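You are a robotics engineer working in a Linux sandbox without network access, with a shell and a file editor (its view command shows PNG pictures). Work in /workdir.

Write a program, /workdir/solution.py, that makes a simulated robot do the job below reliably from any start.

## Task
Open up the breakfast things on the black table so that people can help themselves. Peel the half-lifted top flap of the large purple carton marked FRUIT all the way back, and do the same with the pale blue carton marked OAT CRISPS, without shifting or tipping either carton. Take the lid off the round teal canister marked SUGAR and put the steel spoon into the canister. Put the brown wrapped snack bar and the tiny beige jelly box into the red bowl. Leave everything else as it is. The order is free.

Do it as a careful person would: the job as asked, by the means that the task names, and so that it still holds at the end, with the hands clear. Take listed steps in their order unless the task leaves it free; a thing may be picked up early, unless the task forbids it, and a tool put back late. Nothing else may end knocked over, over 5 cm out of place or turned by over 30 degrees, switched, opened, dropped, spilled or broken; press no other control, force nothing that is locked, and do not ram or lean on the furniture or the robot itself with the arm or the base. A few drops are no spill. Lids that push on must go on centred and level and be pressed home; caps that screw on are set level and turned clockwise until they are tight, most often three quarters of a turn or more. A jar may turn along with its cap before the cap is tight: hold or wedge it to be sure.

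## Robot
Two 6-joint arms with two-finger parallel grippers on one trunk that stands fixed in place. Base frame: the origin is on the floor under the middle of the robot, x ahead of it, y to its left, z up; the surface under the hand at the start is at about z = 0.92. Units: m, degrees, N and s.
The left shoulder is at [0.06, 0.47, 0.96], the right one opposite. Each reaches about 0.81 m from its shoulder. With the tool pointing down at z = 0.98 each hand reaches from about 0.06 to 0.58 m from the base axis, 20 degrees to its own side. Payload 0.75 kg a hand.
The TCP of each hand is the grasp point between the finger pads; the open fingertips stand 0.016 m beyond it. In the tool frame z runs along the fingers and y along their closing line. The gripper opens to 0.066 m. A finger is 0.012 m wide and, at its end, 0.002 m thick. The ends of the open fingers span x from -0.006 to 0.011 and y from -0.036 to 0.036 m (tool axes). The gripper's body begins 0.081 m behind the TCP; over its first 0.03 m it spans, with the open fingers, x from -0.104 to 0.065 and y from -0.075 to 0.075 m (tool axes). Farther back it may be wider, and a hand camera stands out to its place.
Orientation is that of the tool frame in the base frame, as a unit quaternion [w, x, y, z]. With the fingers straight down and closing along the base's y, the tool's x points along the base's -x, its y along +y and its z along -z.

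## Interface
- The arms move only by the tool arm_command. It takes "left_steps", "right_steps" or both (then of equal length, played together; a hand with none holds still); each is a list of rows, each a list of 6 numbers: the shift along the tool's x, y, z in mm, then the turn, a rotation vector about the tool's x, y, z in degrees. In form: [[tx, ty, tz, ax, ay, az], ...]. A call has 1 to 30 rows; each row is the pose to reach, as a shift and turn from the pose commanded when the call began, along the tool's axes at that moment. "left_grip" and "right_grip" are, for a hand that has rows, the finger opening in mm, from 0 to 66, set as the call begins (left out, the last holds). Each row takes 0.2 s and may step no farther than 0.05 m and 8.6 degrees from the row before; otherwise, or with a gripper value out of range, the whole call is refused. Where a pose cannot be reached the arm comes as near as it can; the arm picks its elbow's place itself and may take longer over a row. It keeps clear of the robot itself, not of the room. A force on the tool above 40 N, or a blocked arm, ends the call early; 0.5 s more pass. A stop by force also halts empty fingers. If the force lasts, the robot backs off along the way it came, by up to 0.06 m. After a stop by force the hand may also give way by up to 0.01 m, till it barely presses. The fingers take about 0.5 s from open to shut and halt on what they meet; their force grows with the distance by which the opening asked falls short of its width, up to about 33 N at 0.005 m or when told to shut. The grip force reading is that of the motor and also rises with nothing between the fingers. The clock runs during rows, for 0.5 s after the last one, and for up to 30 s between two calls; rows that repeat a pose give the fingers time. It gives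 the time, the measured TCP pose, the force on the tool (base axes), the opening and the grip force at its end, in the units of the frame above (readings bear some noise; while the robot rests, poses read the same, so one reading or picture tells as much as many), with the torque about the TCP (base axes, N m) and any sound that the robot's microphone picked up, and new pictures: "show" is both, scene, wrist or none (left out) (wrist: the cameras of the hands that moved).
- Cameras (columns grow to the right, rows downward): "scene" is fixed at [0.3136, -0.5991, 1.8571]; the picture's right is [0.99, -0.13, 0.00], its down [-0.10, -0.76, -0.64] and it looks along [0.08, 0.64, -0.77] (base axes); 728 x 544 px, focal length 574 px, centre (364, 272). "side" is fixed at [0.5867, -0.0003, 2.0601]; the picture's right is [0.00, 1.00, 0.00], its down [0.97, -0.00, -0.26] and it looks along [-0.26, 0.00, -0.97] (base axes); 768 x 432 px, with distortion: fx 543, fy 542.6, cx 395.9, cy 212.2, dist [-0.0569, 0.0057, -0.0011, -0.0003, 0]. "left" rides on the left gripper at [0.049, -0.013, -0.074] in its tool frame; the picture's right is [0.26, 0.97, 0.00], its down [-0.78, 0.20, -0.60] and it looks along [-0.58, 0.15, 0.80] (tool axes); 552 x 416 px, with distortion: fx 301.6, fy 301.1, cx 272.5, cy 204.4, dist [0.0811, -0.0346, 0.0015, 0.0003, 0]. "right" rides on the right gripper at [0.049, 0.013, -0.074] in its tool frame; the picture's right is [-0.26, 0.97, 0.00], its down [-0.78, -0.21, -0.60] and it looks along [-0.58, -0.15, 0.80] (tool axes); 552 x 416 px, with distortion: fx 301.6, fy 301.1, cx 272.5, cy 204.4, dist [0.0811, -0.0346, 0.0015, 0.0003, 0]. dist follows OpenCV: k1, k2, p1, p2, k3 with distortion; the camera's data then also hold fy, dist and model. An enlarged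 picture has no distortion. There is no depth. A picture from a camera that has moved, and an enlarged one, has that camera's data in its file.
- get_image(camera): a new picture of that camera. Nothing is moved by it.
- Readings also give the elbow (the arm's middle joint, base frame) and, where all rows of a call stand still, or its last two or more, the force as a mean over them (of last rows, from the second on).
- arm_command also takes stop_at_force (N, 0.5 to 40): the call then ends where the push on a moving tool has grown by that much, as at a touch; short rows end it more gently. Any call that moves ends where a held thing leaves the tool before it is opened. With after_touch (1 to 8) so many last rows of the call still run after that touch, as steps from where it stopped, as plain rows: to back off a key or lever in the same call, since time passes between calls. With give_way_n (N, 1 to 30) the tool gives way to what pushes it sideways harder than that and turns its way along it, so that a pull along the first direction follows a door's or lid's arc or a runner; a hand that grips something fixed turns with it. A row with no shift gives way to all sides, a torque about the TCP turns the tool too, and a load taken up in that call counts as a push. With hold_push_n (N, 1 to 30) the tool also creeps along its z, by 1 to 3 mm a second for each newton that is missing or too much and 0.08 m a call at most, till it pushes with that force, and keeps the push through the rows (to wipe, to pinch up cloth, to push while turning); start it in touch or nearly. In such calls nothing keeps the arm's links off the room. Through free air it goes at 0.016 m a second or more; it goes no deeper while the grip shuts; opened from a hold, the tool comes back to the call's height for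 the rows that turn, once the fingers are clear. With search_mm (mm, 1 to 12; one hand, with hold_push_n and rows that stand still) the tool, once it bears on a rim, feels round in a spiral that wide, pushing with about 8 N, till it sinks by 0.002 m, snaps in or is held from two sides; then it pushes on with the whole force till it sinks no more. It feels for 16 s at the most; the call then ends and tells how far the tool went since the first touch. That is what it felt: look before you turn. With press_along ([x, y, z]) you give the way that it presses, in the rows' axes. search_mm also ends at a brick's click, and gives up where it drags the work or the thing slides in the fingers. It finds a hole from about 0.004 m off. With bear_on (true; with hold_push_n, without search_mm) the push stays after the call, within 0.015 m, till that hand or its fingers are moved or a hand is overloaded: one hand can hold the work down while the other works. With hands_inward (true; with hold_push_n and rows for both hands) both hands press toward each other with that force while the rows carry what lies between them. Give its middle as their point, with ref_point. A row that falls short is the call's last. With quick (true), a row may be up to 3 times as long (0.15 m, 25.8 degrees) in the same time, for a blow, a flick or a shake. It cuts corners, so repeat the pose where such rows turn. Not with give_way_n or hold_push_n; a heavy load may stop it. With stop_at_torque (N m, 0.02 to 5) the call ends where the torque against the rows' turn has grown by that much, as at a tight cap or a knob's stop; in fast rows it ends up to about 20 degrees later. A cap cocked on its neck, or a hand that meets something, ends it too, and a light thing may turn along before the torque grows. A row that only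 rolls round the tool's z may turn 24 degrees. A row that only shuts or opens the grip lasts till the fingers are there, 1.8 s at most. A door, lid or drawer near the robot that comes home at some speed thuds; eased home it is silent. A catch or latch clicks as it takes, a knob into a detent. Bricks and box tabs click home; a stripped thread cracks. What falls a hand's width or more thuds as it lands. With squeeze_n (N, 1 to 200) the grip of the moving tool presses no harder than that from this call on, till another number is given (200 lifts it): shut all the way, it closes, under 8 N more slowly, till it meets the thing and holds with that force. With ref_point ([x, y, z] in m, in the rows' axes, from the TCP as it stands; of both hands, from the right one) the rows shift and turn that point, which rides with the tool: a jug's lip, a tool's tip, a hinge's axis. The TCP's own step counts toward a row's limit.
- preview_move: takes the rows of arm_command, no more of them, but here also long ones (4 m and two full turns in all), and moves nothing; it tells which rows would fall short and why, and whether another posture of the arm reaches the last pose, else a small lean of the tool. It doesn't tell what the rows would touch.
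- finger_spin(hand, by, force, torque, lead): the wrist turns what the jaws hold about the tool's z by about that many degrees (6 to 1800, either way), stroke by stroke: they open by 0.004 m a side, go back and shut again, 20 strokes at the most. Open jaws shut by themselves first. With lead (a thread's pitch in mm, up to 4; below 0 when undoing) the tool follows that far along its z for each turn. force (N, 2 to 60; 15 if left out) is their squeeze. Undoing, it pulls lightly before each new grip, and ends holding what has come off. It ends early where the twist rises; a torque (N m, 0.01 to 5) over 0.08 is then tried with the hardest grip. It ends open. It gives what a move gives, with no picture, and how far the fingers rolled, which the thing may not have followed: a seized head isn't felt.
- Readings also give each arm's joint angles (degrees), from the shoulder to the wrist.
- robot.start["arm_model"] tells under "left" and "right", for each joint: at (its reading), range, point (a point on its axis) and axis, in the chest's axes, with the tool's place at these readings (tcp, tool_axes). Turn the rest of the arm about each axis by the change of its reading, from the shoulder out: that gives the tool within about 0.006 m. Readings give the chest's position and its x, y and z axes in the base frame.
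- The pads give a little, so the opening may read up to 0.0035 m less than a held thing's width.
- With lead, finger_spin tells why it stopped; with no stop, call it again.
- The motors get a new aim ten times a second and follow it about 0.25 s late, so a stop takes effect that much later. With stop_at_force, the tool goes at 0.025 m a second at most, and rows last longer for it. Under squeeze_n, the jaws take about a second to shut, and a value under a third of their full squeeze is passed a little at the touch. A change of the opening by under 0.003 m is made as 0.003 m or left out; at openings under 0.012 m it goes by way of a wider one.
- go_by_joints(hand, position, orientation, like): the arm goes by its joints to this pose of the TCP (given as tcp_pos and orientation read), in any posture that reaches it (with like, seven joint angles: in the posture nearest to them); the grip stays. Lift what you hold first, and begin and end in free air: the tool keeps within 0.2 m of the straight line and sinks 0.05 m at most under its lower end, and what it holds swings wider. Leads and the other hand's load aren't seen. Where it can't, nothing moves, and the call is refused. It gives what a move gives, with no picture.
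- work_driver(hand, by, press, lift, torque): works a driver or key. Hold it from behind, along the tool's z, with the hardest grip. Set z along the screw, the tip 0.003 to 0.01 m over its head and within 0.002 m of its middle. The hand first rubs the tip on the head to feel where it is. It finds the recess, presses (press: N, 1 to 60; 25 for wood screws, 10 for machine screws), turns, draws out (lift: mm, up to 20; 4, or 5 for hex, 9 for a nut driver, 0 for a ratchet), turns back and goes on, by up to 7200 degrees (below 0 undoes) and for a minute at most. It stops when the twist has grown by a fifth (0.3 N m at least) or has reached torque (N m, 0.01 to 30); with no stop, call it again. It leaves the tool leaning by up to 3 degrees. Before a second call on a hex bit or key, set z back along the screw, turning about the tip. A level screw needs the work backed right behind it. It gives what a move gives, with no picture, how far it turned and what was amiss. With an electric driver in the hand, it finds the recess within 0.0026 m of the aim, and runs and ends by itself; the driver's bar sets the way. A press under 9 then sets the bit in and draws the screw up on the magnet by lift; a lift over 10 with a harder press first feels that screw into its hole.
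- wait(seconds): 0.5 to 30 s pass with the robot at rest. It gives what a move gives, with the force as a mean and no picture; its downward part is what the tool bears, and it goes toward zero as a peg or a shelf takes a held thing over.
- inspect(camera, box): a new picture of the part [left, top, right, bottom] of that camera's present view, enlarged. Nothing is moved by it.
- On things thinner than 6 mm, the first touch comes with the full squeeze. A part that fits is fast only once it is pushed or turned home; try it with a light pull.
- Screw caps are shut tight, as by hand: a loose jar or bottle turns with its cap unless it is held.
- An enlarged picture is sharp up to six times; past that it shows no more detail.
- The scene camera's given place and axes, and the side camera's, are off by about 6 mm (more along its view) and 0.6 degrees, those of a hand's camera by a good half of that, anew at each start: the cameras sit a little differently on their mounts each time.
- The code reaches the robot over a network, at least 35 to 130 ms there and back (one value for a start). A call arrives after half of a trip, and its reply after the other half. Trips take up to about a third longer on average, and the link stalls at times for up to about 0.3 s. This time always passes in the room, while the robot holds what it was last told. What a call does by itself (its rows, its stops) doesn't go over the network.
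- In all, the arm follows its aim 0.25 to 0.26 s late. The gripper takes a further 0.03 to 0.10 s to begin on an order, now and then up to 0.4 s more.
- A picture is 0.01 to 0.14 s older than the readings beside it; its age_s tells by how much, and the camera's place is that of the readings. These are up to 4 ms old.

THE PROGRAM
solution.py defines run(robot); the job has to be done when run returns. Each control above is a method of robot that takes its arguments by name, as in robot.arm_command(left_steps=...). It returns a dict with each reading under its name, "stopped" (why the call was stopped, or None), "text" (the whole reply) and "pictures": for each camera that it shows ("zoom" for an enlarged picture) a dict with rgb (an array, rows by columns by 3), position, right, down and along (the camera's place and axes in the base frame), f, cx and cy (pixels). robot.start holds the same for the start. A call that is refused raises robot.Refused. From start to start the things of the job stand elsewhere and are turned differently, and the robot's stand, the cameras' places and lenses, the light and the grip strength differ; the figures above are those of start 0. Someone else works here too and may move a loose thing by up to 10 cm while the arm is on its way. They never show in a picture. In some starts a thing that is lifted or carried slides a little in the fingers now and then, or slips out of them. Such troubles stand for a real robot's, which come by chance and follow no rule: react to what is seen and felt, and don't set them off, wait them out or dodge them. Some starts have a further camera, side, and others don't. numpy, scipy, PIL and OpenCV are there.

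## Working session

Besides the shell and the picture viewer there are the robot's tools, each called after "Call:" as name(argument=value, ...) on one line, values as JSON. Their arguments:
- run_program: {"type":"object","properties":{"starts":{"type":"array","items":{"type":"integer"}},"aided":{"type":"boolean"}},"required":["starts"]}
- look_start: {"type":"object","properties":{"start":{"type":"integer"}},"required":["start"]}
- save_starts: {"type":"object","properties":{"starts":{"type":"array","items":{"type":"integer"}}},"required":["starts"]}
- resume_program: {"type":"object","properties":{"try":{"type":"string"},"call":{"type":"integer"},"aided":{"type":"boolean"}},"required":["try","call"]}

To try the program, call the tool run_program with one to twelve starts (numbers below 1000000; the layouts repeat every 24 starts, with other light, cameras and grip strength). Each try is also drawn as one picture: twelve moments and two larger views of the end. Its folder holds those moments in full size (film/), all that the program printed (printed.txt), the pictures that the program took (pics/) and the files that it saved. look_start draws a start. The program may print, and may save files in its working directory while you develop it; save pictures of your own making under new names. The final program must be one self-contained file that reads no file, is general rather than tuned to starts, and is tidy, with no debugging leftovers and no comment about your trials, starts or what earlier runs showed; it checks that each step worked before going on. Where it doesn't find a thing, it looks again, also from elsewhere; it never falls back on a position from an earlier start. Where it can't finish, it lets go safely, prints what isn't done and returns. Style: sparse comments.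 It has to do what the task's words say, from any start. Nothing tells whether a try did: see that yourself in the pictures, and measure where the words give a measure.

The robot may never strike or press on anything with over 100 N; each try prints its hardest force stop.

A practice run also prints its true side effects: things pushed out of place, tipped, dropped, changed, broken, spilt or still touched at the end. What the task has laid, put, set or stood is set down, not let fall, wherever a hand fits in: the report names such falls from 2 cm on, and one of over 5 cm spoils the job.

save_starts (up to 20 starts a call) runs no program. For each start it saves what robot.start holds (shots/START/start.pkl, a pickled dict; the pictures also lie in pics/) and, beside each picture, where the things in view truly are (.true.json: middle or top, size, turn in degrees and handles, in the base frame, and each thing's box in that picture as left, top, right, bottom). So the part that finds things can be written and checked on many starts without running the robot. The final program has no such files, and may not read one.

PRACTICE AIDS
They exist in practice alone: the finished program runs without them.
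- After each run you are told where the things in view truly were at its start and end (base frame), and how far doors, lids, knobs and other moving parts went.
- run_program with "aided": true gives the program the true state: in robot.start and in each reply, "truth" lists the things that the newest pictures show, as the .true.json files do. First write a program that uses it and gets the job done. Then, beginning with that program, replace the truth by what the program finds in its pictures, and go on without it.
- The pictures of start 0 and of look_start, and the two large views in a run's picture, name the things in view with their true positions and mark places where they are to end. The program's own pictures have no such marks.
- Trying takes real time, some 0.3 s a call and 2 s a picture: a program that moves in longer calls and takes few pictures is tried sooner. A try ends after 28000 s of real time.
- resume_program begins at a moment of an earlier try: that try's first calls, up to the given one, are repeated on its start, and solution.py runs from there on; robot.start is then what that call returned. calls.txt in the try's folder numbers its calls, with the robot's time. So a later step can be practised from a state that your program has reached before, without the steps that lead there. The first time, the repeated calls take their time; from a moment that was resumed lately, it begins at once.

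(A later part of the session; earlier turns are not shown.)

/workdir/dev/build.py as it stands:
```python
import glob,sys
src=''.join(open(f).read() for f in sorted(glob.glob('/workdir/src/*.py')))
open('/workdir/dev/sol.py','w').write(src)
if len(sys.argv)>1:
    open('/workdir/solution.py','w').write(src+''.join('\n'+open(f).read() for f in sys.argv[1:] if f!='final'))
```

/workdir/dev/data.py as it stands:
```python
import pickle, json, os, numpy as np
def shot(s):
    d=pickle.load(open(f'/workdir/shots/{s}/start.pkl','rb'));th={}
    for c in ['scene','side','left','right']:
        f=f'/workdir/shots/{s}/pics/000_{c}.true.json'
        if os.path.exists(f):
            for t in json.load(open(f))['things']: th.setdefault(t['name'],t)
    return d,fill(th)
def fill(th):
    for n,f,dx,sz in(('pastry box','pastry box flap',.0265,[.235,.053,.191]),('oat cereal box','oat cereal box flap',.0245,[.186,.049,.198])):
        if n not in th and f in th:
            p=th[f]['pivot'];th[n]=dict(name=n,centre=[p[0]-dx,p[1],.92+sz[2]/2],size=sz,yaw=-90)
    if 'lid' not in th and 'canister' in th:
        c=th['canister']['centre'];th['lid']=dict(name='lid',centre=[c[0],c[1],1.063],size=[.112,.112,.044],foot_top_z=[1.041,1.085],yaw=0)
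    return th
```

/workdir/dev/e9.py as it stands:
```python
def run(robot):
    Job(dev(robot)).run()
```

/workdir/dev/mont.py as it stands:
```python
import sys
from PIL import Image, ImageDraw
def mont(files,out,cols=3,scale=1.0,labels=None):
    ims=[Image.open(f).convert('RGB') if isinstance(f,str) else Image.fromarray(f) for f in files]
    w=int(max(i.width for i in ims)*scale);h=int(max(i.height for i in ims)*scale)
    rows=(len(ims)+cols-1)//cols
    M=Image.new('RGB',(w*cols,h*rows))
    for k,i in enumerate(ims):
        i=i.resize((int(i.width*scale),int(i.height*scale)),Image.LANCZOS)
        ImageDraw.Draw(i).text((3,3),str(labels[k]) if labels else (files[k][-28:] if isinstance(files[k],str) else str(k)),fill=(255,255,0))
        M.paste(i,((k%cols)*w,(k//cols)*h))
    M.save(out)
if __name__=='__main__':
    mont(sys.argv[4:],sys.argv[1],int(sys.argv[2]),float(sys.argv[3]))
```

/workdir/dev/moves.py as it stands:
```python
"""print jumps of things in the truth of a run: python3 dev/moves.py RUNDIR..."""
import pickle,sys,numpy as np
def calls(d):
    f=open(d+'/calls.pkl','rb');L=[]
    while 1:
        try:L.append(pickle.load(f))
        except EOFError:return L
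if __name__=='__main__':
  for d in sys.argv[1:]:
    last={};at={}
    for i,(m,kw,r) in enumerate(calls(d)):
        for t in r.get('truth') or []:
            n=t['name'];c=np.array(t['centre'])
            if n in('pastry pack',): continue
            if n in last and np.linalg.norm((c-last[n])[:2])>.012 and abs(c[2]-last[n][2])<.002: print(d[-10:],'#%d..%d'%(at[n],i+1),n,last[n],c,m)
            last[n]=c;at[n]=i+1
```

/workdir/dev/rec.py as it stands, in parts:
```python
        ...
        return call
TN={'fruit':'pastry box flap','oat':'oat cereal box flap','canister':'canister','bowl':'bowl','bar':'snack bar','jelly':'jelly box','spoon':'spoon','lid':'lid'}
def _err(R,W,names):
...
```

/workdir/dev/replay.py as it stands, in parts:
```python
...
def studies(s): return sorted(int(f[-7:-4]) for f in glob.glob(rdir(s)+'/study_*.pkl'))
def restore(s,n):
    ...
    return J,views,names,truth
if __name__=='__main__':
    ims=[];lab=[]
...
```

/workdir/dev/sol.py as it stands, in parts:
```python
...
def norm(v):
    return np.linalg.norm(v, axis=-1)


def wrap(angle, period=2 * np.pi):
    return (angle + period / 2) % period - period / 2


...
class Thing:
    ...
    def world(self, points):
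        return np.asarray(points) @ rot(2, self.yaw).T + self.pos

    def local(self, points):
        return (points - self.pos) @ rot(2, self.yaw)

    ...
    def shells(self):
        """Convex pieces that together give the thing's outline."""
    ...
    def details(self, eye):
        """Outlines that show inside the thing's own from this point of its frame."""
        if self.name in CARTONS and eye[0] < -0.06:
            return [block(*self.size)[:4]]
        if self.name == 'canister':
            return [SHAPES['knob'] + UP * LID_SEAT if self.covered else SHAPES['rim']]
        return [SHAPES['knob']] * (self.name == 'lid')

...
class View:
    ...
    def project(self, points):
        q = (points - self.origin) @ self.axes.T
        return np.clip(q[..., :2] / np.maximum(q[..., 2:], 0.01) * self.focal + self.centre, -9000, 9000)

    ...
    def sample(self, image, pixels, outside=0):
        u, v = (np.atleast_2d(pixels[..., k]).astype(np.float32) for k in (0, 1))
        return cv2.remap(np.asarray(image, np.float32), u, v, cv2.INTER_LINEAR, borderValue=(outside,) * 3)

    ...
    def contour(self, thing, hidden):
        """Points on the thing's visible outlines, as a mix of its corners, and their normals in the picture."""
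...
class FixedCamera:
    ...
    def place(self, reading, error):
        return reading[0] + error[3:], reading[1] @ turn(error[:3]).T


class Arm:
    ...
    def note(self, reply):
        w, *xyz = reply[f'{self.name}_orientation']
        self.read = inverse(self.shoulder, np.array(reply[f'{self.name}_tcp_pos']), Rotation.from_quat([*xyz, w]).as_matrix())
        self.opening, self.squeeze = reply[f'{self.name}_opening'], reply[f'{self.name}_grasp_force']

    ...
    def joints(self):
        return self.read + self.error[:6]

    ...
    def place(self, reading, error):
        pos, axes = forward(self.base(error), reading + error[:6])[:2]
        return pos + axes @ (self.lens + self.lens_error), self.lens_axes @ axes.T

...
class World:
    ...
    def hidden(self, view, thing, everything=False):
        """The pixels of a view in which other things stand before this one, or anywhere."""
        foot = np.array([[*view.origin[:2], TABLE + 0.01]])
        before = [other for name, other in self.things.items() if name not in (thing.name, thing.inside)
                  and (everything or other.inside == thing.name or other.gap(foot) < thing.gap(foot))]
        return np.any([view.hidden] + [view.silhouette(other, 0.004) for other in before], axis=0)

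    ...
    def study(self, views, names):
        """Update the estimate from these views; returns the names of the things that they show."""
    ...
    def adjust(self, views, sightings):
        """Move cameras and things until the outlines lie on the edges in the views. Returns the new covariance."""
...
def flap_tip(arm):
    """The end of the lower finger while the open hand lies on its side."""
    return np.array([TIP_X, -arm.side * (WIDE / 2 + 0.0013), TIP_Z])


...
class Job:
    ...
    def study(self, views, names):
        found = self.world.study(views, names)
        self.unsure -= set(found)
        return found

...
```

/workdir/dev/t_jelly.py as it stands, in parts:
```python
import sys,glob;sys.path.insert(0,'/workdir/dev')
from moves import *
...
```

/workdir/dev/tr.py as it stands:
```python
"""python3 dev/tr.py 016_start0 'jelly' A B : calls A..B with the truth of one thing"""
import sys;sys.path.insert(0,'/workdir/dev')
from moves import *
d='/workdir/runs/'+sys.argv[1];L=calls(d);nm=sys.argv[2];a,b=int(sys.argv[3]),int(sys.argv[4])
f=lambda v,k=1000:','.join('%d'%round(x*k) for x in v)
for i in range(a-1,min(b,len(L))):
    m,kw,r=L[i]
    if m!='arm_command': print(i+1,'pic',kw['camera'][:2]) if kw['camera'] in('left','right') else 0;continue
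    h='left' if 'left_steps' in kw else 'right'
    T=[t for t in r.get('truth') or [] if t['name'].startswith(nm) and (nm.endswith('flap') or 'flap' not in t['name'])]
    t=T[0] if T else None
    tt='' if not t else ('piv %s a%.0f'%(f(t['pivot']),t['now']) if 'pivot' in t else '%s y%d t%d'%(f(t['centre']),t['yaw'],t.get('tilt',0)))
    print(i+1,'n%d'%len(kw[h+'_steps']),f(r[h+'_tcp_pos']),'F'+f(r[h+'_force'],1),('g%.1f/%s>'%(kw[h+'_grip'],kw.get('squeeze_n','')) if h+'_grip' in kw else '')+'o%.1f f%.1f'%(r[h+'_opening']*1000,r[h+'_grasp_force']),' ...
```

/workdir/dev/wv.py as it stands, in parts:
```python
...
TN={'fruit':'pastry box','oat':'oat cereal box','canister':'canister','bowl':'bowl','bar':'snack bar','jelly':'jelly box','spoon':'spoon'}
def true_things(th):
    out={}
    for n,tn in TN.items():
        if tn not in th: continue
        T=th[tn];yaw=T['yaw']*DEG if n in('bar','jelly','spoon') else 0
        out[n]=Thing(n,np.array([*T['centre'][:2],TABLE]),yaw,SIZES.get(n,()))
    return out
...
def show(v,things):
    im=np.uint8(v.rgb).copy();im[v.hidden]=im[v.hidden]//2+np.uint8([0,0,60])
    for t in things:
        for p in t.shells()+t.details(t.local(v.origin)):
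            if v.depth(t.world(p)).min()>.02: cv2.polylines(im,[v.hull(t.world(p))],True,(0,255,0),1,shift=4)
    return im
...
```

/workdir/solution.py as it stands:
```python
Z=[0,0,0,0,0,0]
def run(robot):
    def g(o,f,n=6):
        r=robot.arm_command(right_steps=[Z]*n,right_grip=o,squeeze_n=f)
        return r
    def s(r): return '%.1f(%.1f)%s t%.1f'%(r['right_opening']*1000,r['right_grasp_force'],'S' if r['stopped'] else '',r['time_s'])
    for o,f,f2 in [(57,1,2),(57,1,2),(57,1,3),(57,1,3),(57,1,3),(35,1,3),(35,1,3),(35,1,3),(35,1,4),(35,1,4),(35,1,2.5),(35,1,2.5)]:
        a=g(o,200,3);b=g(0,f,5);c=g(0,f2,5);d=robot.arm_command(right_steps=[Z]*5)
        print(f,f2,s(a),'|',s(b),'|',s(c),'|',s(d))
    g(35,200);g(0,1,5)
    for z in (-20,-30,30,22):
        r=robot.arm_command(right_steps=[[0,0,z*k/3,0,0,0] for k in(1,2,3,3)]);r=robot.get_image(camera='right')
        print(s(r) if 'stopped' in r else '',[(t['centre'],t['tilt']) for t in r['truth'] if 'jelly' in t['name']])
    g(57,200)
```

```bash
cd /workdir; python3 dev/tr.py 017_start5 'pastry box flap' 222 315; grep study runs/017_start5/dev.txt | sed -n 1,60p | cut -c1-200 | grep fruit
```

```text
222 n4 440,100,1178 F-11,11,-7 o65.9 f0.0 | piv 577,49,1111 a40 
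223 n3 451,101,1176 F-11,11,-8 o65.9 f0.1 | piv 577,49,1111 a40 
224 n3 462,100,1173 F-11,12,-8 o65.9 f0.1 | piv 577,49,1111 a40 
225 n3 472,100,1172 F-12,11,-7 o65.9 f0.2 | piv 577,49,1111 a40 
226 n3 484,100,1171 F-12,12,-7 o65.9 f0.0 | piv 577,49,1111 a40 
227 n3 494,98,1171 F-12,13,-9 o65.9 f0.0 | piv 577,49,1111 a40 
228 pic le
230 n3 493,102,1169 F14,-16,7 o65.9 f0.1 | piv 577,49,1111 a40 
231 n4 498,99,1167 F-13,11,-7 o65.9 f0.0 | piv 577,49,1111 a40 
232 n3 503,99,1168 F-14,13,-8 o65.9 f0.1 | piv 577,49,1111 a40 
233 n3 509,99,1168 F-13,14,-7 o65.9 f0.1 | piv 577,49,1111 a40 
234 n3 515,100,1168 F-13,12,-7 o65.9 f0.1 | piv 577,49,1111 a40 
235 n3 519,100,1169 F-14,12,-8 o65.9 f0.0 | piv 577,49,1111 a40 
236 n3 526,99,1170 F-13,14,-9 o65.9 f0.0 | piv 577,49,1111 a40 
237 n3 531,98,1168 F-14,12,-9 o65.9 f0.0 | piv 577,49,1111 a40 
238 n3 536,99,1169 F-15,13,-9 o65.9 f0.1 | piv 577,49,1111 a42 
239 n3 539,100,1172 F-15,13,-11 o65.9 f0.1 | piv 577,49,1111 a47 
240 n5 543,99,1179 F-15,13,-11 o65.9 f0.0 | piv 577,49,1111 a56 
241 n3 545,99,1183 F-16,13,-10 o65.9 f0.0 | piv 577,49,1111 a61 
242 n3 549,101,1187 F-16,14,-12 o65.9 f0.0 | piv 577,49,1111 a69 
243 n3 552,100,1190 F-16,14,-12 o65.9 f0.1 | piv 577,49,1111 a74 
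244 n3 555,100,1193 F-17,14,-13 o65.9 f0.1 | piv 576,49,1111 a80 
245 n3 561,100,1195 F-18,15,-14 o65.9 f0.0 | piv 576,49,1111 a86 
246 n3 565,100,1196 F-18,15,-13 o65.9 f0.1 | piv 576,49,1111 a91 
247 n3 570,100,1196 F-19,14,-13 o65.9 f0.1 | piv 576,49,1111 a96 
248 n3 576,100,1197 F-17,12,-11 o65.9 f0.0 | piv 576,49,1111 a103 
249 n3 580,100,1197 F-20,16,-15 o65.9 f0.0 | piv 576,49,1111 a108 
250 n3 584,100,1196 F-21,16,-15 o65.9 f0.1 | piv 577,49,1111 a112 
251 n3 590,100,1195 F-23,16,-17 o65.9 f0.0 | piv 578,49,1111 a116 
252 n3 593,100,1196 F-20,15,-11 o65.9 f0.1 | piv 585,49,1111 a106 
253 n4 598,100,1195 F-14,9,-6 o65.9 f0.0 | piv 585,49,1111 a112 
254 n5 602,100,1188 F-11,6,-4 o65.9 f0.1 | piv 585,49,1111 a121 
255 n3 606,101,1184 F-8,5,-3 o65.9 f0.0 | piv 585,49,1111 a129 
256 n3 611,100,1179 F-22,16,-15 o65.9 f0.1 | piv 585,49,1111 a139 
257 n2 610,100,1176 F-7,5,-3 o65.9 f0.0 | piv 585,49,1111 a140 
258 n2 609,102,1172 F-17,12,-11 o65.9 f0.0 | piv 585,49,1111 a143 
259 n2 608,103,1169 F-1,-1,2 o65.9 f0.0 | piv 585,49,1111 a145 
260 n2 608,103,1168 F-3,2,-2 o65.9 f0.1 | piv 585,49,1111 a146 
261 n2 608,103,1168 F-10,7,-6 o65.9 f0.1 | piv 585,49,1111 a147 
262 n2 617,97,1191 F10,-7,10 o65.9 f0.1 | piv 587,49,1111 a148 
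263 n5 592,110,1226 F22,-17,15 o65.9 f0.1 | piv 587,49,1111 a148 
264 n5 425,102,1183 F8,-14,6 o65.9 f0.0 | piv 587,49,1111 a148 
265 pic le
267 n3 428,102,1193 F-9,13,-10 g66.0/>o65.9 f0.0 | piv 587,49,1111 a148 
268 pic le
270 n4 440,101,1193 F-10,12,-8 o65.9 f0.0 | piv 587,49,1111 a148 
271 n3 452,101,1192 F-11,11,-9 o65.9 f0.1 | piv 587,49,1111 a148 
272 n3 462,100,1191 F-12,11,-8 o65.9 f0.0 | piv 587,49,1111 a148 
273 n3 473,98,1188 F-11,12,-8 o65.9 f0.1 | piv 587,49,1111 a148 
274 n3 485,98,1186 F-11,12,-10 o65.9 f0.0 | piv 587,49,1111 a148 
275 n3 494,98,1185 F-13,12,-8 o65.9 f0.0 | piv 587,49,1111 a148 
276 pic le
278 n3 497,100,1186 F-5,4,1 o65.9 f0.1 | piv 587,49,1111 a148 
279 n4 502,100,1184 F-13,13,-9 o65.9 f0.0 | piv 587,49,1111 a148 
280 n3 508,100,1183 F-12,12,-10 o65.9 f0.1 | piv 587,49,1111 a148 
281 n3 515,100,1186 F-12,13,-9 o65.9 f0.0 | piv 587,49,1111 a148 
282 n3 519,99,1186 F-13,13,-10 o65.9 f0.0 | piv 587,49,1111 a148 
283 n3 525,100,1183 F-14,13,-10 o65.9 f0.0 | piv 587,49,1111 a148 
284 n3 531,100,1185 F-10,7,-3 o65.9 f0.0 | piv 587,49,1111 a148 
285 n3 536,99,1185 F-15,14,-11 o65.9 f0.1 | piv 587,49,1111 a148 
286 n3 542,98,1184 F-16,14,-12 o65.9 f0.1 | piv 587,49,1111 a148 
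287 n3 546,99,1187 F-16,14,-12 o65.9 f0.0 | piv 587,49,1111 a148 
288 n3 550,98,1189 F-16,14,-11 o65.9 f0.0 | piv 587,49,1111 a148 
289 n3 555,98,1192 F-16,14,-11 o65.9 f0.1 | piv 587,49,1111 a148 
290 n3 561,98,1195 F-17,14,-13 o65.9 f0.1 | piv 587,49,1111 a148 
291 n3 566,97,1195 F-18,15,-13 o65.9 f0.1 | piv 587,49,1111 a148 
292 n3 570,98,1194 F-19,15,-12 o65.9 f0.0 | piv 587,49,1111 a148 
293 n3 574,98,1195 F-19,15,-13 o65.9 f0.1 | piv 587,49,1111 a148 
294 n3 580,98,1196 F-19,16,-12 o65.9 f0.0 | piv 587,49,1111 a148 
295 n3 586,99,1197 F-14,11,-7 o65.9 f0.0 | piv 587,49,1111 a148 
296 n3 588,98,1196 F-21,17,-13 o65.9 f0.0 | piv 587,49,1111 a148 
297 n3 595,97,1197 F-21,17,-15 o65.9 f0.1 | piv 587,49,1111 a148 
298 n3 600,96,1195 F-22,17,-15 o65.9 f0.1 | piv 587,49,1111 a148 
299 n3 602,98,1191 F5,-6,9 o65.9 f0.1 | piv 587,49,1111 a148 
300 n5 607,97,1184 F-21,15,-10 o65.9 f0.1 | piv 587,49,1111 a148 
301 n3 611,97,1181 F-22,15,-10 o65.9 f0.2 | piv 587,49,1111 a148 
302 n3 616,96,1182 F-23,18,-14 o65.9 f0.1 | piv 587,49,1111 a148 
303 n3 616,99,1177 F-20,15,-11 o65.9 f0.1 | piv 587,49,1111 a148 
304 n2 614,99,1174 F0,-1,1 o65.9 f0.2 | piv 587,49,1111 a148 
305 n2 613,100,1170 F-8,6,-3 o65.9 f0.1 | piv 587,49,1111 a148 
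306 n2 612,102,1166 F-13,10,-8 o65.9 f0.0 | piv 587,49,1111 a151 
307 n2 610,102,1163 F-20,14,-12 o65.9 f0.0 | piv 587,49,1111 a154 
308 n2 620,98,1186 F-5,5,-2 o65.9 f0.1 | piv 587,49,1111 a154 
309 n5 596,108,1225 F23,-17,12 o65.9 f0.1 | piv 587,49,1111 a154 
310 n6 429,104,1200 F11,-15,9 o65.9 f0.1 | piv 587,49,1111 a154 
311 pic le
315 n15 416,49,1160 F-17,17,-18 g66.0/>o65.9 f0.0 | piv 587,49,1111 a154 
  study15 ['bowl', 'jelly', 'oat', 'canister', 'spoon', 'bar', 'fruit'] found ['bowl', 'canister', 'fruit', 'oat', 'bar', 'jelly', 'spoon'] :: bowl -2,-1/0 | canister -1,0/0 | fruit -2,-1/-0 fl38(40) 
  study17 ['bowl', 'canister', 'fruit', 'oat', 'bar', 'jelly', 'spoon'] found ['bowl', 'canister', 'fruit', 'oat', 'bar', 'jelly', 'spoon'] :: bowl -3,1/0 | canister 0,0/0 | fruit -2,0/-0 fl38(40) piv
  study63 ['bowl', 'canister', 'fruit', 'oat', 'jelly', 'spoon'] found ['bowl', 'canister', 'fruit', 'oat', 'spoon'] :: bowl -3,4/0 | canister 0,0/0 | fruit -2,0/-0 fl38(40) piv[0.577, 0.049, 1.111] |
  study120 ['bowl', 'canister', 'fruit', 'oat', 'spoon'] found ['bowl', 'canister', 'fruit', 'oat', 'spoon'] :: bowl -2,5/0 | canister 0,0/0 | fruit -2,0/-0 fl38(40) piv[0.577, 0.049, 1.111] | oat -1,
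  study217 ['bowl', 'canister', 'fruit', 'oat', 'spoon'] found ['bowl', 'canister', 'fruit', 'oat', 'spoon'] :: bowl 1,4/0 | canister -1,0/0 | fruit -2,0/-0 fl38(40) piv[0.577, 0.049, 1.111] | oat -3,
  study221 ['fruit'] found ['fruit'] :: fruit -2,0/-0 fl38(40) piv[0.577, 0.049, 1.111] cpu0.2
  study229 ['fruit'] found ['fruit'] :: fruit -4,1/-0 fl38(40) piv[0.577, 0.049, 1.111] cpu0.2
  study266 ['fruit'] found ['fruit'] :: fruit -12,1/-1 fl161(148) piv[0.587, 0.049, 1.111] cpu0.2
  study269 ['fruit'] found ['fruit'] :: fruit -10,0/-1 fl162(148) piv[0.587, 0.049, 1.111] cpu0.2
  study277 ['fruit'] found ['fruit'] :: fruit -8,1/-2 fl162(148) piv[0.587, 0.049, 1.111] cpu0.2
  study312 ['fruit'] found ['fruit'] :: fruit -6,2/-3 fl166(154) piv[0.587, 0.049, 1.111] cpu0.2
  study314 ['bowl', 'canister', 'fruit', 'oat', 'spoon'] found ['bowl', 'canister', 'fruit', 'oat', 'spoon'] :: bowl 2,3/0 | canister -1,0/0 | fruit -4,2/-4 fl165(154) piv[0.587, 0.049, 1.111] | oat -
  study356 ['bowl', 'canister', 'fruit', 'oat', 'spoon', 'lid'] found ['bowl', 'canister', 'fruit', 'oat', 'lid', 'spoon'] :: bowl 2,3/0 | canister -1,2/0 | fruit -2,2/-4 fl165(154) piv[0.587, 0.049, 
  study421 ['bowl', 'fruit', 'oat', 'lid'] found ['bowl', 'fruit', 'oat', 'lid'] :: bowl 2,3/0 | fruit -2,2/-4 fl166(154) piv[0.587, 0.049, 1.111] | oat -3,2/-0 fl173(170) piv[0.575, -0.201, 1.118] | 
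```

```bash
cd /workdir; cat dev/t_flap.py; python3 dev/build.py dev/rec.py dev/e9.py; OMP_NUM_THREADS=1 python3 dev/t_flap.py '017*'
```

```text
import sys;sys.path.insert(0,'dev')
from replay import *
import replay
for d in sorted(glob.glob('runs/%s_start*'%sys.argv[1])):
    replay.rdir=lambda s:d
    for n in studies(0):
        J,views,names,truth=restore(0,n)
        if len(names)==1 and names[0] in CARTONS and J.things[names[0]].flap>2:
            W=J.world;k=names[0];W.pushed.add(k);i=W.index[k];W.cov[i[:3],i[:3]]+=np.array([.003,.001,.01])**2
            f=W.study(views,names);T=truth[TN[k]+' flap'];t=J.things[k]
            print(d[-11:],n,f,T['now'],'%.0f'%(t.flap/DEG),(t.pos-T['pivot']+[t.size[0]/2,0,0])[:2]*1000)
017_start10 169 ['oat'] 167.7 172 [-1.49  3.86]
017_start10 222 ['fruit'] 170.0 169 [0.99 3.38]
/017_start3 157 ['oat'] 166.4 171 [-2.7  -0.42]
/017_start3 209 ['fruit'] 160.9 166 [-2.89 -2.15]
/017_start3 212 ['fruit'] 160.9 167 [-2.83 -2.15]
/017_start3 220 ['fruit'] 160.9 168 [-2.55 -1.9 ]
/017_start3 255 ['fruit'] 165.9 171 [-2.82 -2.12]
/017_start5 166 ['oat'] 159.0 164 [-2.73  2.05]
/017_start5 169 ['oat'] 159.0 165 [-2.79  2.01]
/017_start5 177 ['oat'] 159.0 166 [-2.75  1.43]
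/017_start5 213 ['oat'] 169.6 173 [-2.87  2.3 ]
/017_start5 266 ['fruit'] 147.5 161 [-10.05   0.45]
/017_start5 269 ['fruit'] 147.5 162 [-7.19  0.64]
/017_start5 277 ['fruit'] 147.5 162 [-4.55  2.47]
/017_start5 312 ['fruit'] 154.0 165 [-4.17  2.54]
/017_start6 160 ['oat'] 111.4 121 [-39.44  29.05]
/017_start6 163 ['oat'] 111.4 107 [-5.59 42.13]
/017_start6 166 ['oat'] 111.4 107 [-1.94 39.22]
/017_start6 174 ['oat'] 111.4 108 [-3.54 40.88]
/017_start6 206 ['oat'] 170.0 169 [-2.92 37.03]
/017_start6 262 ['fruit'] 165.9 171 [-0.07  1.68]
```

```bash
cd /workdir; cat > dev/t_tip.py <<'E'
"""distance of the believed fingertip behind the true flap plane (+: believed tip is beyond the flap), by flap angle"""
import sys;sys.path.insert(0,'dev')
from replay import *
from moves import calls
import replay
for d in sorted(glob.glob('runs/%s_start*'%sys.argv[1])):
    replay.rdir=lambda s:d
    try: L=calls(d)
    except Exception: continue
    S=studies(0)
    for n,n2 in zip(S,S[1:]):
        if n2-n<20: continue
        J,views,names,truth=restore(0,n)
        if not(len(names)==1 and names[0] in CARTONS): continue
        k=names[0];J,_,_,_=restore(0,n2);arm=J.arms[views[0].camera.name];c=J.things[k]
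        out=[];last=None;p0=None
        for i in range(n,n2):
            m,kw,r=L[i]
            if m!='arm_command': continue
            T=[t for t in r['truth'] if t['name']==TN[k]+' flap']
            if not T: continue
            T=T[0];a=T['now'];p0=p0 or T['pivot']
            arm.note(r);pos,axes=arm.pose
            x,_,z=c.local(pos+axes@flap_tip(arm))-np.multiply(c.size,[.5,0,1])
            x-=T['pivot'][0]-p0[0]
            if last is not None and a>last+1 and a<169.5: out.append((a,1000*(x*np.sin(a*DEG)+z*np.cos(a*DEG)),1000*np.hypot(x,z)))
            last=a
        o=np.array(out)
        if len(o): print(d[5:],k,n,'q3 %.0f'%(arm.joints[2]/DEG),'sh%.0f'%(1000*(T['pivot'][0]-p0[0])),' '.join('%d:%+.0f'%(a,e) for a,e,r in o[::2]),'end %.0f'%last)
E
OMP_NUM_THREADS=1 python3 dev/t_tip.py '01[67]*'
```

```text
016_start0 oat 232 q3 78 sh1 44:-12 54:-10 68:-6 82:-5 94:-6 103:-3 112:-2 122:-2 131:-1 139:-1 149:-1 end 165
016_start0 fruit 282 q3 89 sh0 51:-7 57:-4 75:-5 87:-5 97:-5 107:-6 117:-6 127:-5 138:-6 147:-6 156:-6 167:-5 end 170
016_start1 oat 122 q3 77 sh6 42:-19 50:-15 61:-14 74:-11 94:-8 108:-5 116:+3 125:+4 134:+5 157:+6 end 158
016_start1 fruit 172 q3 91 sh0 41:-9 53:-5 63:-3 77:-2 87:-2 94:-0 106:-0 114:-0 124:-0 134:-0 145:-1 155:-1 end 170
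016_start10 oat 168 q3 81 sh1 41:-9 49:-7 62:-4 75:-2 86:-2 92:+0 102:+0 113:+1 121:+0 135:-0 146:-1 end 170
016_start10 fruit 219 q3 81 sh0 41:-11 51:-10 62:-6 75:-6 87:-6 96:-5 106:-4 114:-4 126:-3 133:-3 144:-3 151:-3 end 170
016_start3 oat 145 q3 77 sh0 44:-9 59:-6 69:-3 85:-4 90:-0 99:+0 108:+0 121:+1 126:+1 140:-0 144:-0 end 170
016_start3 fruit 195 q3 89 sh-1 48:-8 53:-6 65:-3 80:-1 96:+1 102:+3 107:+5 119:+6 125:+6 137:+6 153:+5 end 163
016_start4 oat 106 q3 72 sh0 43:-11 53:-9 65:-4 84:-5 97:-4 102:-3 107:+1 117:+2 126:+2 135:+2 153:+3 160:-48 end 160
016_start4 fruit 156 q3 88 sh0 43:-9 53:-5 63:-3 77:-3 87:-2 95:+0 104:+0 114:+1 124:+1 133:+0 150:-0 167:-1 end 170
016_start5 oat 162 q3 89 sh1 42:-10 52:-8 65:-6 80:-3 99:-11 104:+0 110:+2 119:+3 129:+3 135:+3 151:+3 end 167
016_start5 fruit 213 q3 78 sh20 42:-19 48:-16 60:-14 70:-11 83:-9 107:-8 95:+4 104:+5 119:+7 end 130
017_start10 oat 133 q3 85 sh1 45:-10 58:-6 72:-6 80:-1 96:-0 109:+1 125:+1 141:+1 154:+1 160:+1 167:+0 end 168
017_start10 fruit 185 q3 85 sh0 42:-11 54:-7 67:-5 80:-5 96:-4 109:-4 122:-4 138:-3 151:-3 161:-3 167:-2 end 170
017_start3 oat 123 q3 84 sh1 45:-12 59:-9 75:-8 82:-3 99:-3 113:-1 128:-2 141:-1 153:-0 163:+0 end 166
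017_start3 fruit 173 q3 86 sh-1 41:-10 53:-7 66:-3 77:-1 86:+4 97:+5 109:+6 124:+6 137:+6 152:+5 158:+5 end 161
017_start3 fruit 220 q3 83 sh0 165:+3 end 166
017_start5 oat 131 q3 87 sh1 44:-10 58:-7 75:-3 81:-0 93:+2 108:+3 122:+4 135:+4 146:+3 152:+3 159:+3 end 159
017_start5 oat 177 q3 83 sh0 160:+2 end 170
017_start5 fruit 229 q3 81 sh10 41:-16 56:-12 68:-10 79:-8 90:-5 102:-2 112:-1 111:+6 129:+7 140:+8 145:+8 end 148
017_start5 fruit 277 q3 77 sh0 151:+10 end 154
017_start6 oat 126 q3 82 sh20 42:-9 56:-6 69:-4 75:-1 end 111
017_start6 oat 174 q3 78 sh0 115:-0 128:-1 147:-2 158:-2 end 170
017_start6 fruit 222 q3 84 sh-1 45:-7 57:-3 72:-3 87:-4 102:-4 117:-4 130:-5 145:-5 163:-5 165:-49 end 166
```

```bash
cd /workdir; cat dev/wv.py | head -60; cat > dev/v1.py <<'E'
import sys;sys.path.insert(0,'dev')
from replay import *
import replay
ims=[];lab=[]
for a in sys.argv[3:]:
    d,ns=a.split(':');replay.rdir=lambda s:'runs/'+d
    for n in ns.split(','):
        J,views,names,truth=restore(0,int(n));f=J.world.study(views,names)
        v=views[0];ims.append(show(v,list(J.things.values())));lab.append(f'{d}:{n} {f}')
mont(ims,'view/m.png',int(sys.argv[1]),float(sys.argv[2]),lab)
E
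OMP_NUM_THREADS=1 python3 dev/v1.py 2 1.2 017_start5:221,229 017_start3:165,173 017_start6:214,222
```

```text
import sys,pickle; sys.path.insert(0,'dev')
from sol import *
from data import *
from mont import mont
np.set_printoptions(precision=2,suppress=True,linewidth=160)
TN={'fruit':'pastry box','oat':'oat cereal box','canister':'canister','bowl':'bowl','bar':'snack bar','jelly':'jelly box','spoon':'spoon'}
def true_things(th):
    out={}
    for n,tn in TN.items():
        if tn not in th: continue
        T=th[tn];yaw=T['yaw']*DEG if n in('bar','jelly','spoon') else 0
        out[n]=Thing(n,np.array([*T['centre'][:2],TABLE]),yaw,SIZES.get(n,()))
    return out
def log(s,run='007'):
    L=pickle.load(open(f'/workdir/runs/{run}_start{s}/log.pkl','rb'));th=shot(s%24)[1]
    return L[0][1],L[1:],true_things(th)
def rpose(r,h):
    w,*v=r[h+'_orientation'];return np.array(r[h+'_tcp_pos']),Rotation.from_quat([*v,w]).as_matrix()
def show(v,things):
    im=np.uint8(v.rgb).copy();im[v.hidden]=im[v.hidden]//2+np.uint8([0,0,60])
    for t in things:
        for p in t.shells()+t.details(t.local(v.origin)):
            if v.depth(t.world(p)).min()>.02: cv2.polylines(im,[v.hull(t.world(p))],True,(0,255,0),1,shift=4)
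    return im
def errs(W,T):
    out=[]
    for n,t in W.things.items():
        if n in T:
            dy=wrap((t.yaw-T[n].yaw)/DEG,360 if n=='spoon' else 180) if n not in('bowl','canister') else 0
            out.append('%s %d,%d/%d'%(n[:3],*np.round((t.pos-T[n].pos)[:2]*1000),round(dy)))
    return ' | '.join(out)
```

View /workdir/view/m.png

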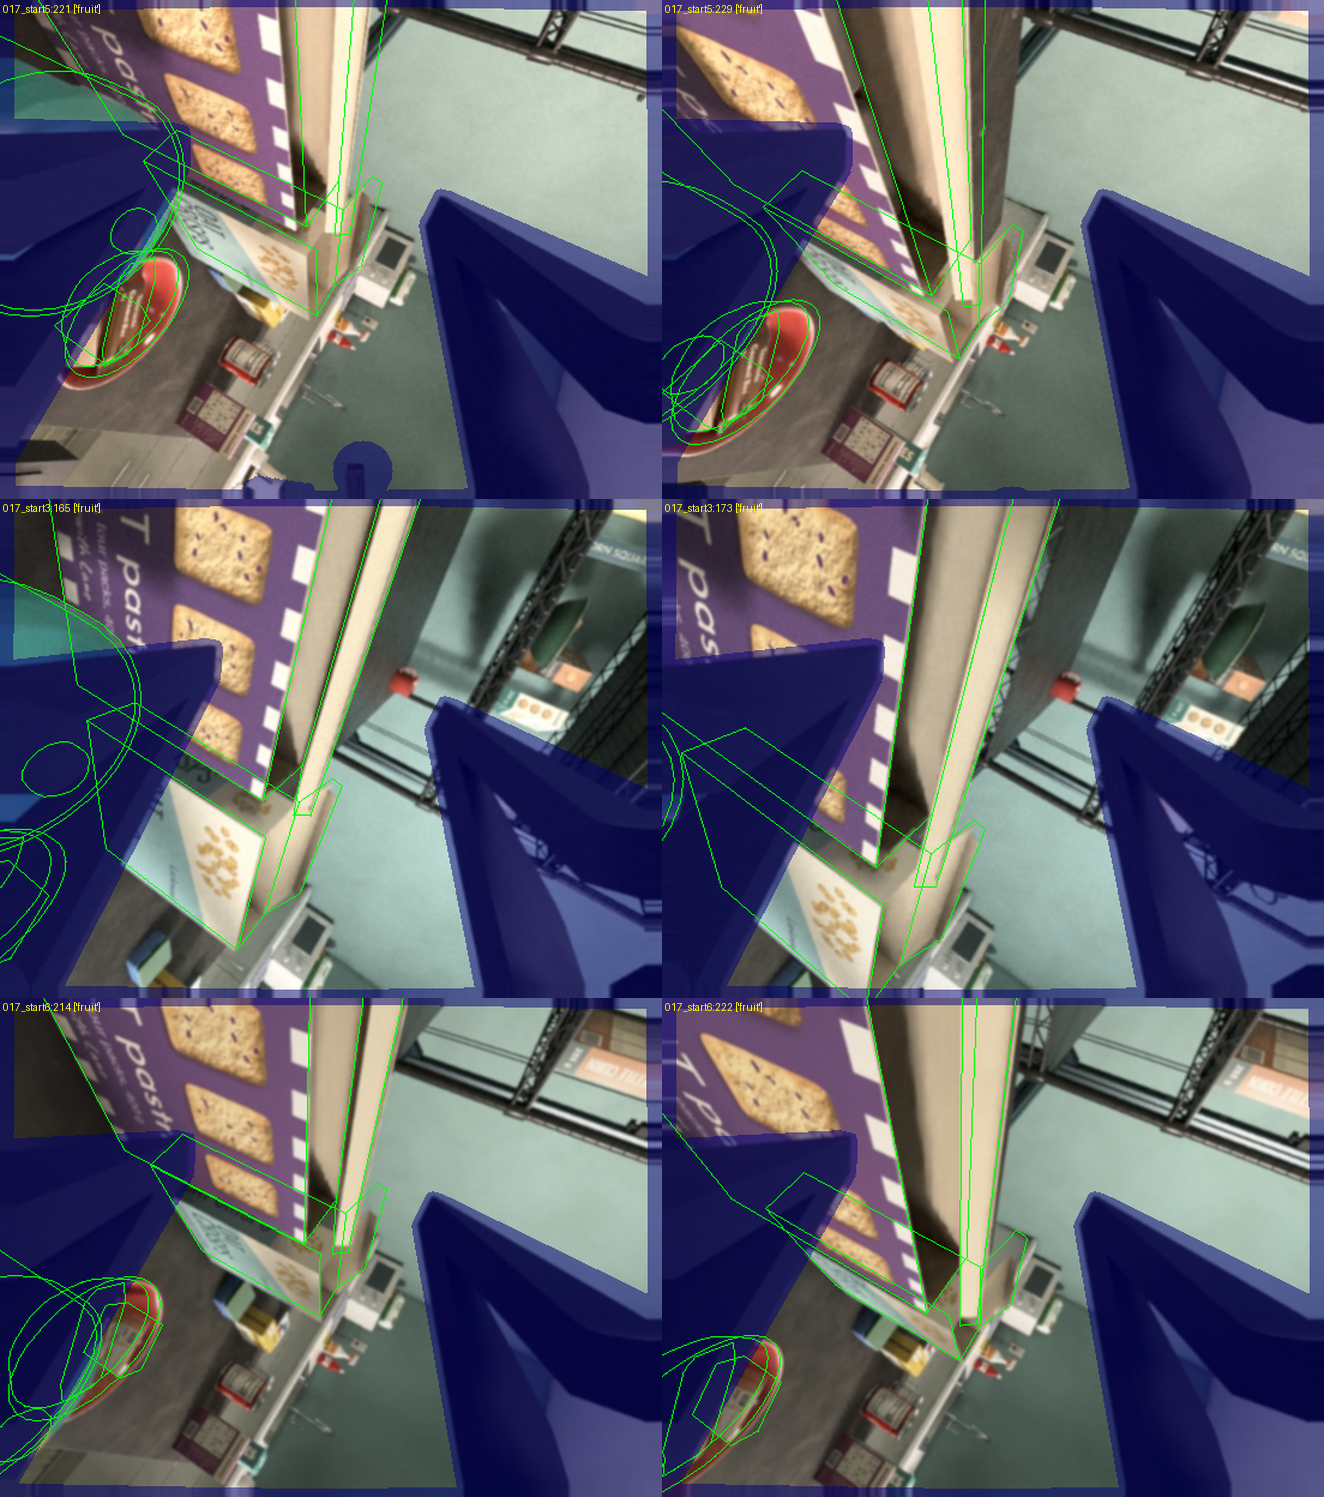

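```bash
cd /workdir; cat > dev/truecam2.py <<'E'
"""true wrist camera poses for the logged studies -> dev/cams.pkl"""
import sys;sys.path.insert(0,'/workdir/dev')
from replay import *
import replay
FL={'fruit':'pastry box flap','oat':'oat cereal box flap'}
def truth_things(truth,W):
    T=true_things(truth)
    for k,f in FL.items():
        if k in T and f in truth:
            T[k].flap=truth[f]['now']*DEG;T[k].pos[:2]=np.array(truth[f]['pivot'][:2])-[T[k].size[0]/2,0]
            T[k].yaw=wrap((truth[TN[k]]['yaw']+90)*DEG,np.pi)
    for k in('bar','jelly','spoon'):
        if k in T and (truth[TN[k]]['centre'][2]>TABLE+SIZES[k][2]/2+.003 or k not in W.things): del T[k]
    if 'canister' in W.things: T['canister'].covered=W.things['canister'].covered
    return T
def edge_score(W,v,masks):
    tot=n=0
    for k,t in W.things.items():
        mix,nr=v.contour(t,masks[k])
        if len(mix)<8: continue
        px=v.project(mix@t.world(np.vstack(t.shells()+t.details(t.local(v.origin)))))
        s=norm(v.sample(v.tone,px+nr*1.2)-v.sample(v.tone,px-nr*1.2))[0];w=min(1,60/len(s))**.5
        tot+=w*np.minimum(s,1.5).sum();n+=w*len(s)
    return tot/max(n,1),n
def one(d):
    replay.rdir=lambda s:d;out=[]
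    for n in studies(0):
        J,views,names,truth=restore(0,n);W=J.world
        if not any(v.camera.name in W.arms for v in views): continue
        prior={h:a.error.copy() for h,a in W.arms.items()}
        W.study(views,names);T=truth_things(truth,W)
        for v in views:
            arm=v.camera
            if arm.name not in W.arms: continue
            o,A=v.origin.copy(),v.axes.copy();rd=v.reading
            W.things.clear();W.things.update(T)
            cam=FixedCamera('scene');W.cameras['scene']=cam;v.camera=cam;v.reading=(o,A)
            W.cov=np.eye(len(W.cov))*1e-10;k=W.index['scene'];W.cov[k,k]=np.r_[[3*DEG]*3,[.015]*3]**2
            best=None
            for a,b in [(0,0),(2.5,0),(-2.5,0),(0,2.5),(0,-2.5)]:
                cam.error=np.r_[(A[0]*a+A[1]*b)*DEG,0,0,0]
                for rep in range(2):
                    W.pending=np.zeros(len(W.cov));W.pending[k]=cam.error;W.things.update(T)
                    v.origin,v.axes=cam.place(v.reading,cam.error)
                    C=W.adjust([v],[(v,t) for t in T.values()])
                sc,cnt=edge_score(W,v,{kk:W.hidden(v,t) for kk,t in T.items()})
                if best is None or sc>best['score']+.01: best=dict(run=d[5:],n=n,names=names,arm=arm.name,read=rd,origin=v.origin,axes=v.axes,cov=C[np.ix_(k,k)],score=sc,count=cnt,err=cam.error,post=(o,A),prior=arm.place(rd,prior[arm.name]),lens=(arm.lens,arm.lens_error,arm.lens_axes),shoulder=arm.shoulder,home=arm.home,load=v.load is not None,things={kk:vars(t) for kk,t in T.items()})
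            out.append(best);v.camera=arm;v.reading=rd
    return out
if __name__=='__main__':
    from multiprocessing import Pool
    R=sum(Pool(2).map(one,sorted(glob.glob('runs/%s_start*'%sys.argv[1])),1),[])
    pickle.dump(R,open(sys.argv[2],'wb'));print(len(R))
E
time OMP_NUM_THREADS=1 timeout 570 python3 dev/truecam2.py '017*' dev/cams17.pkl
```

```text
142
real	1m14.610s
user	2m26.152s
sys	0m0.967s
```

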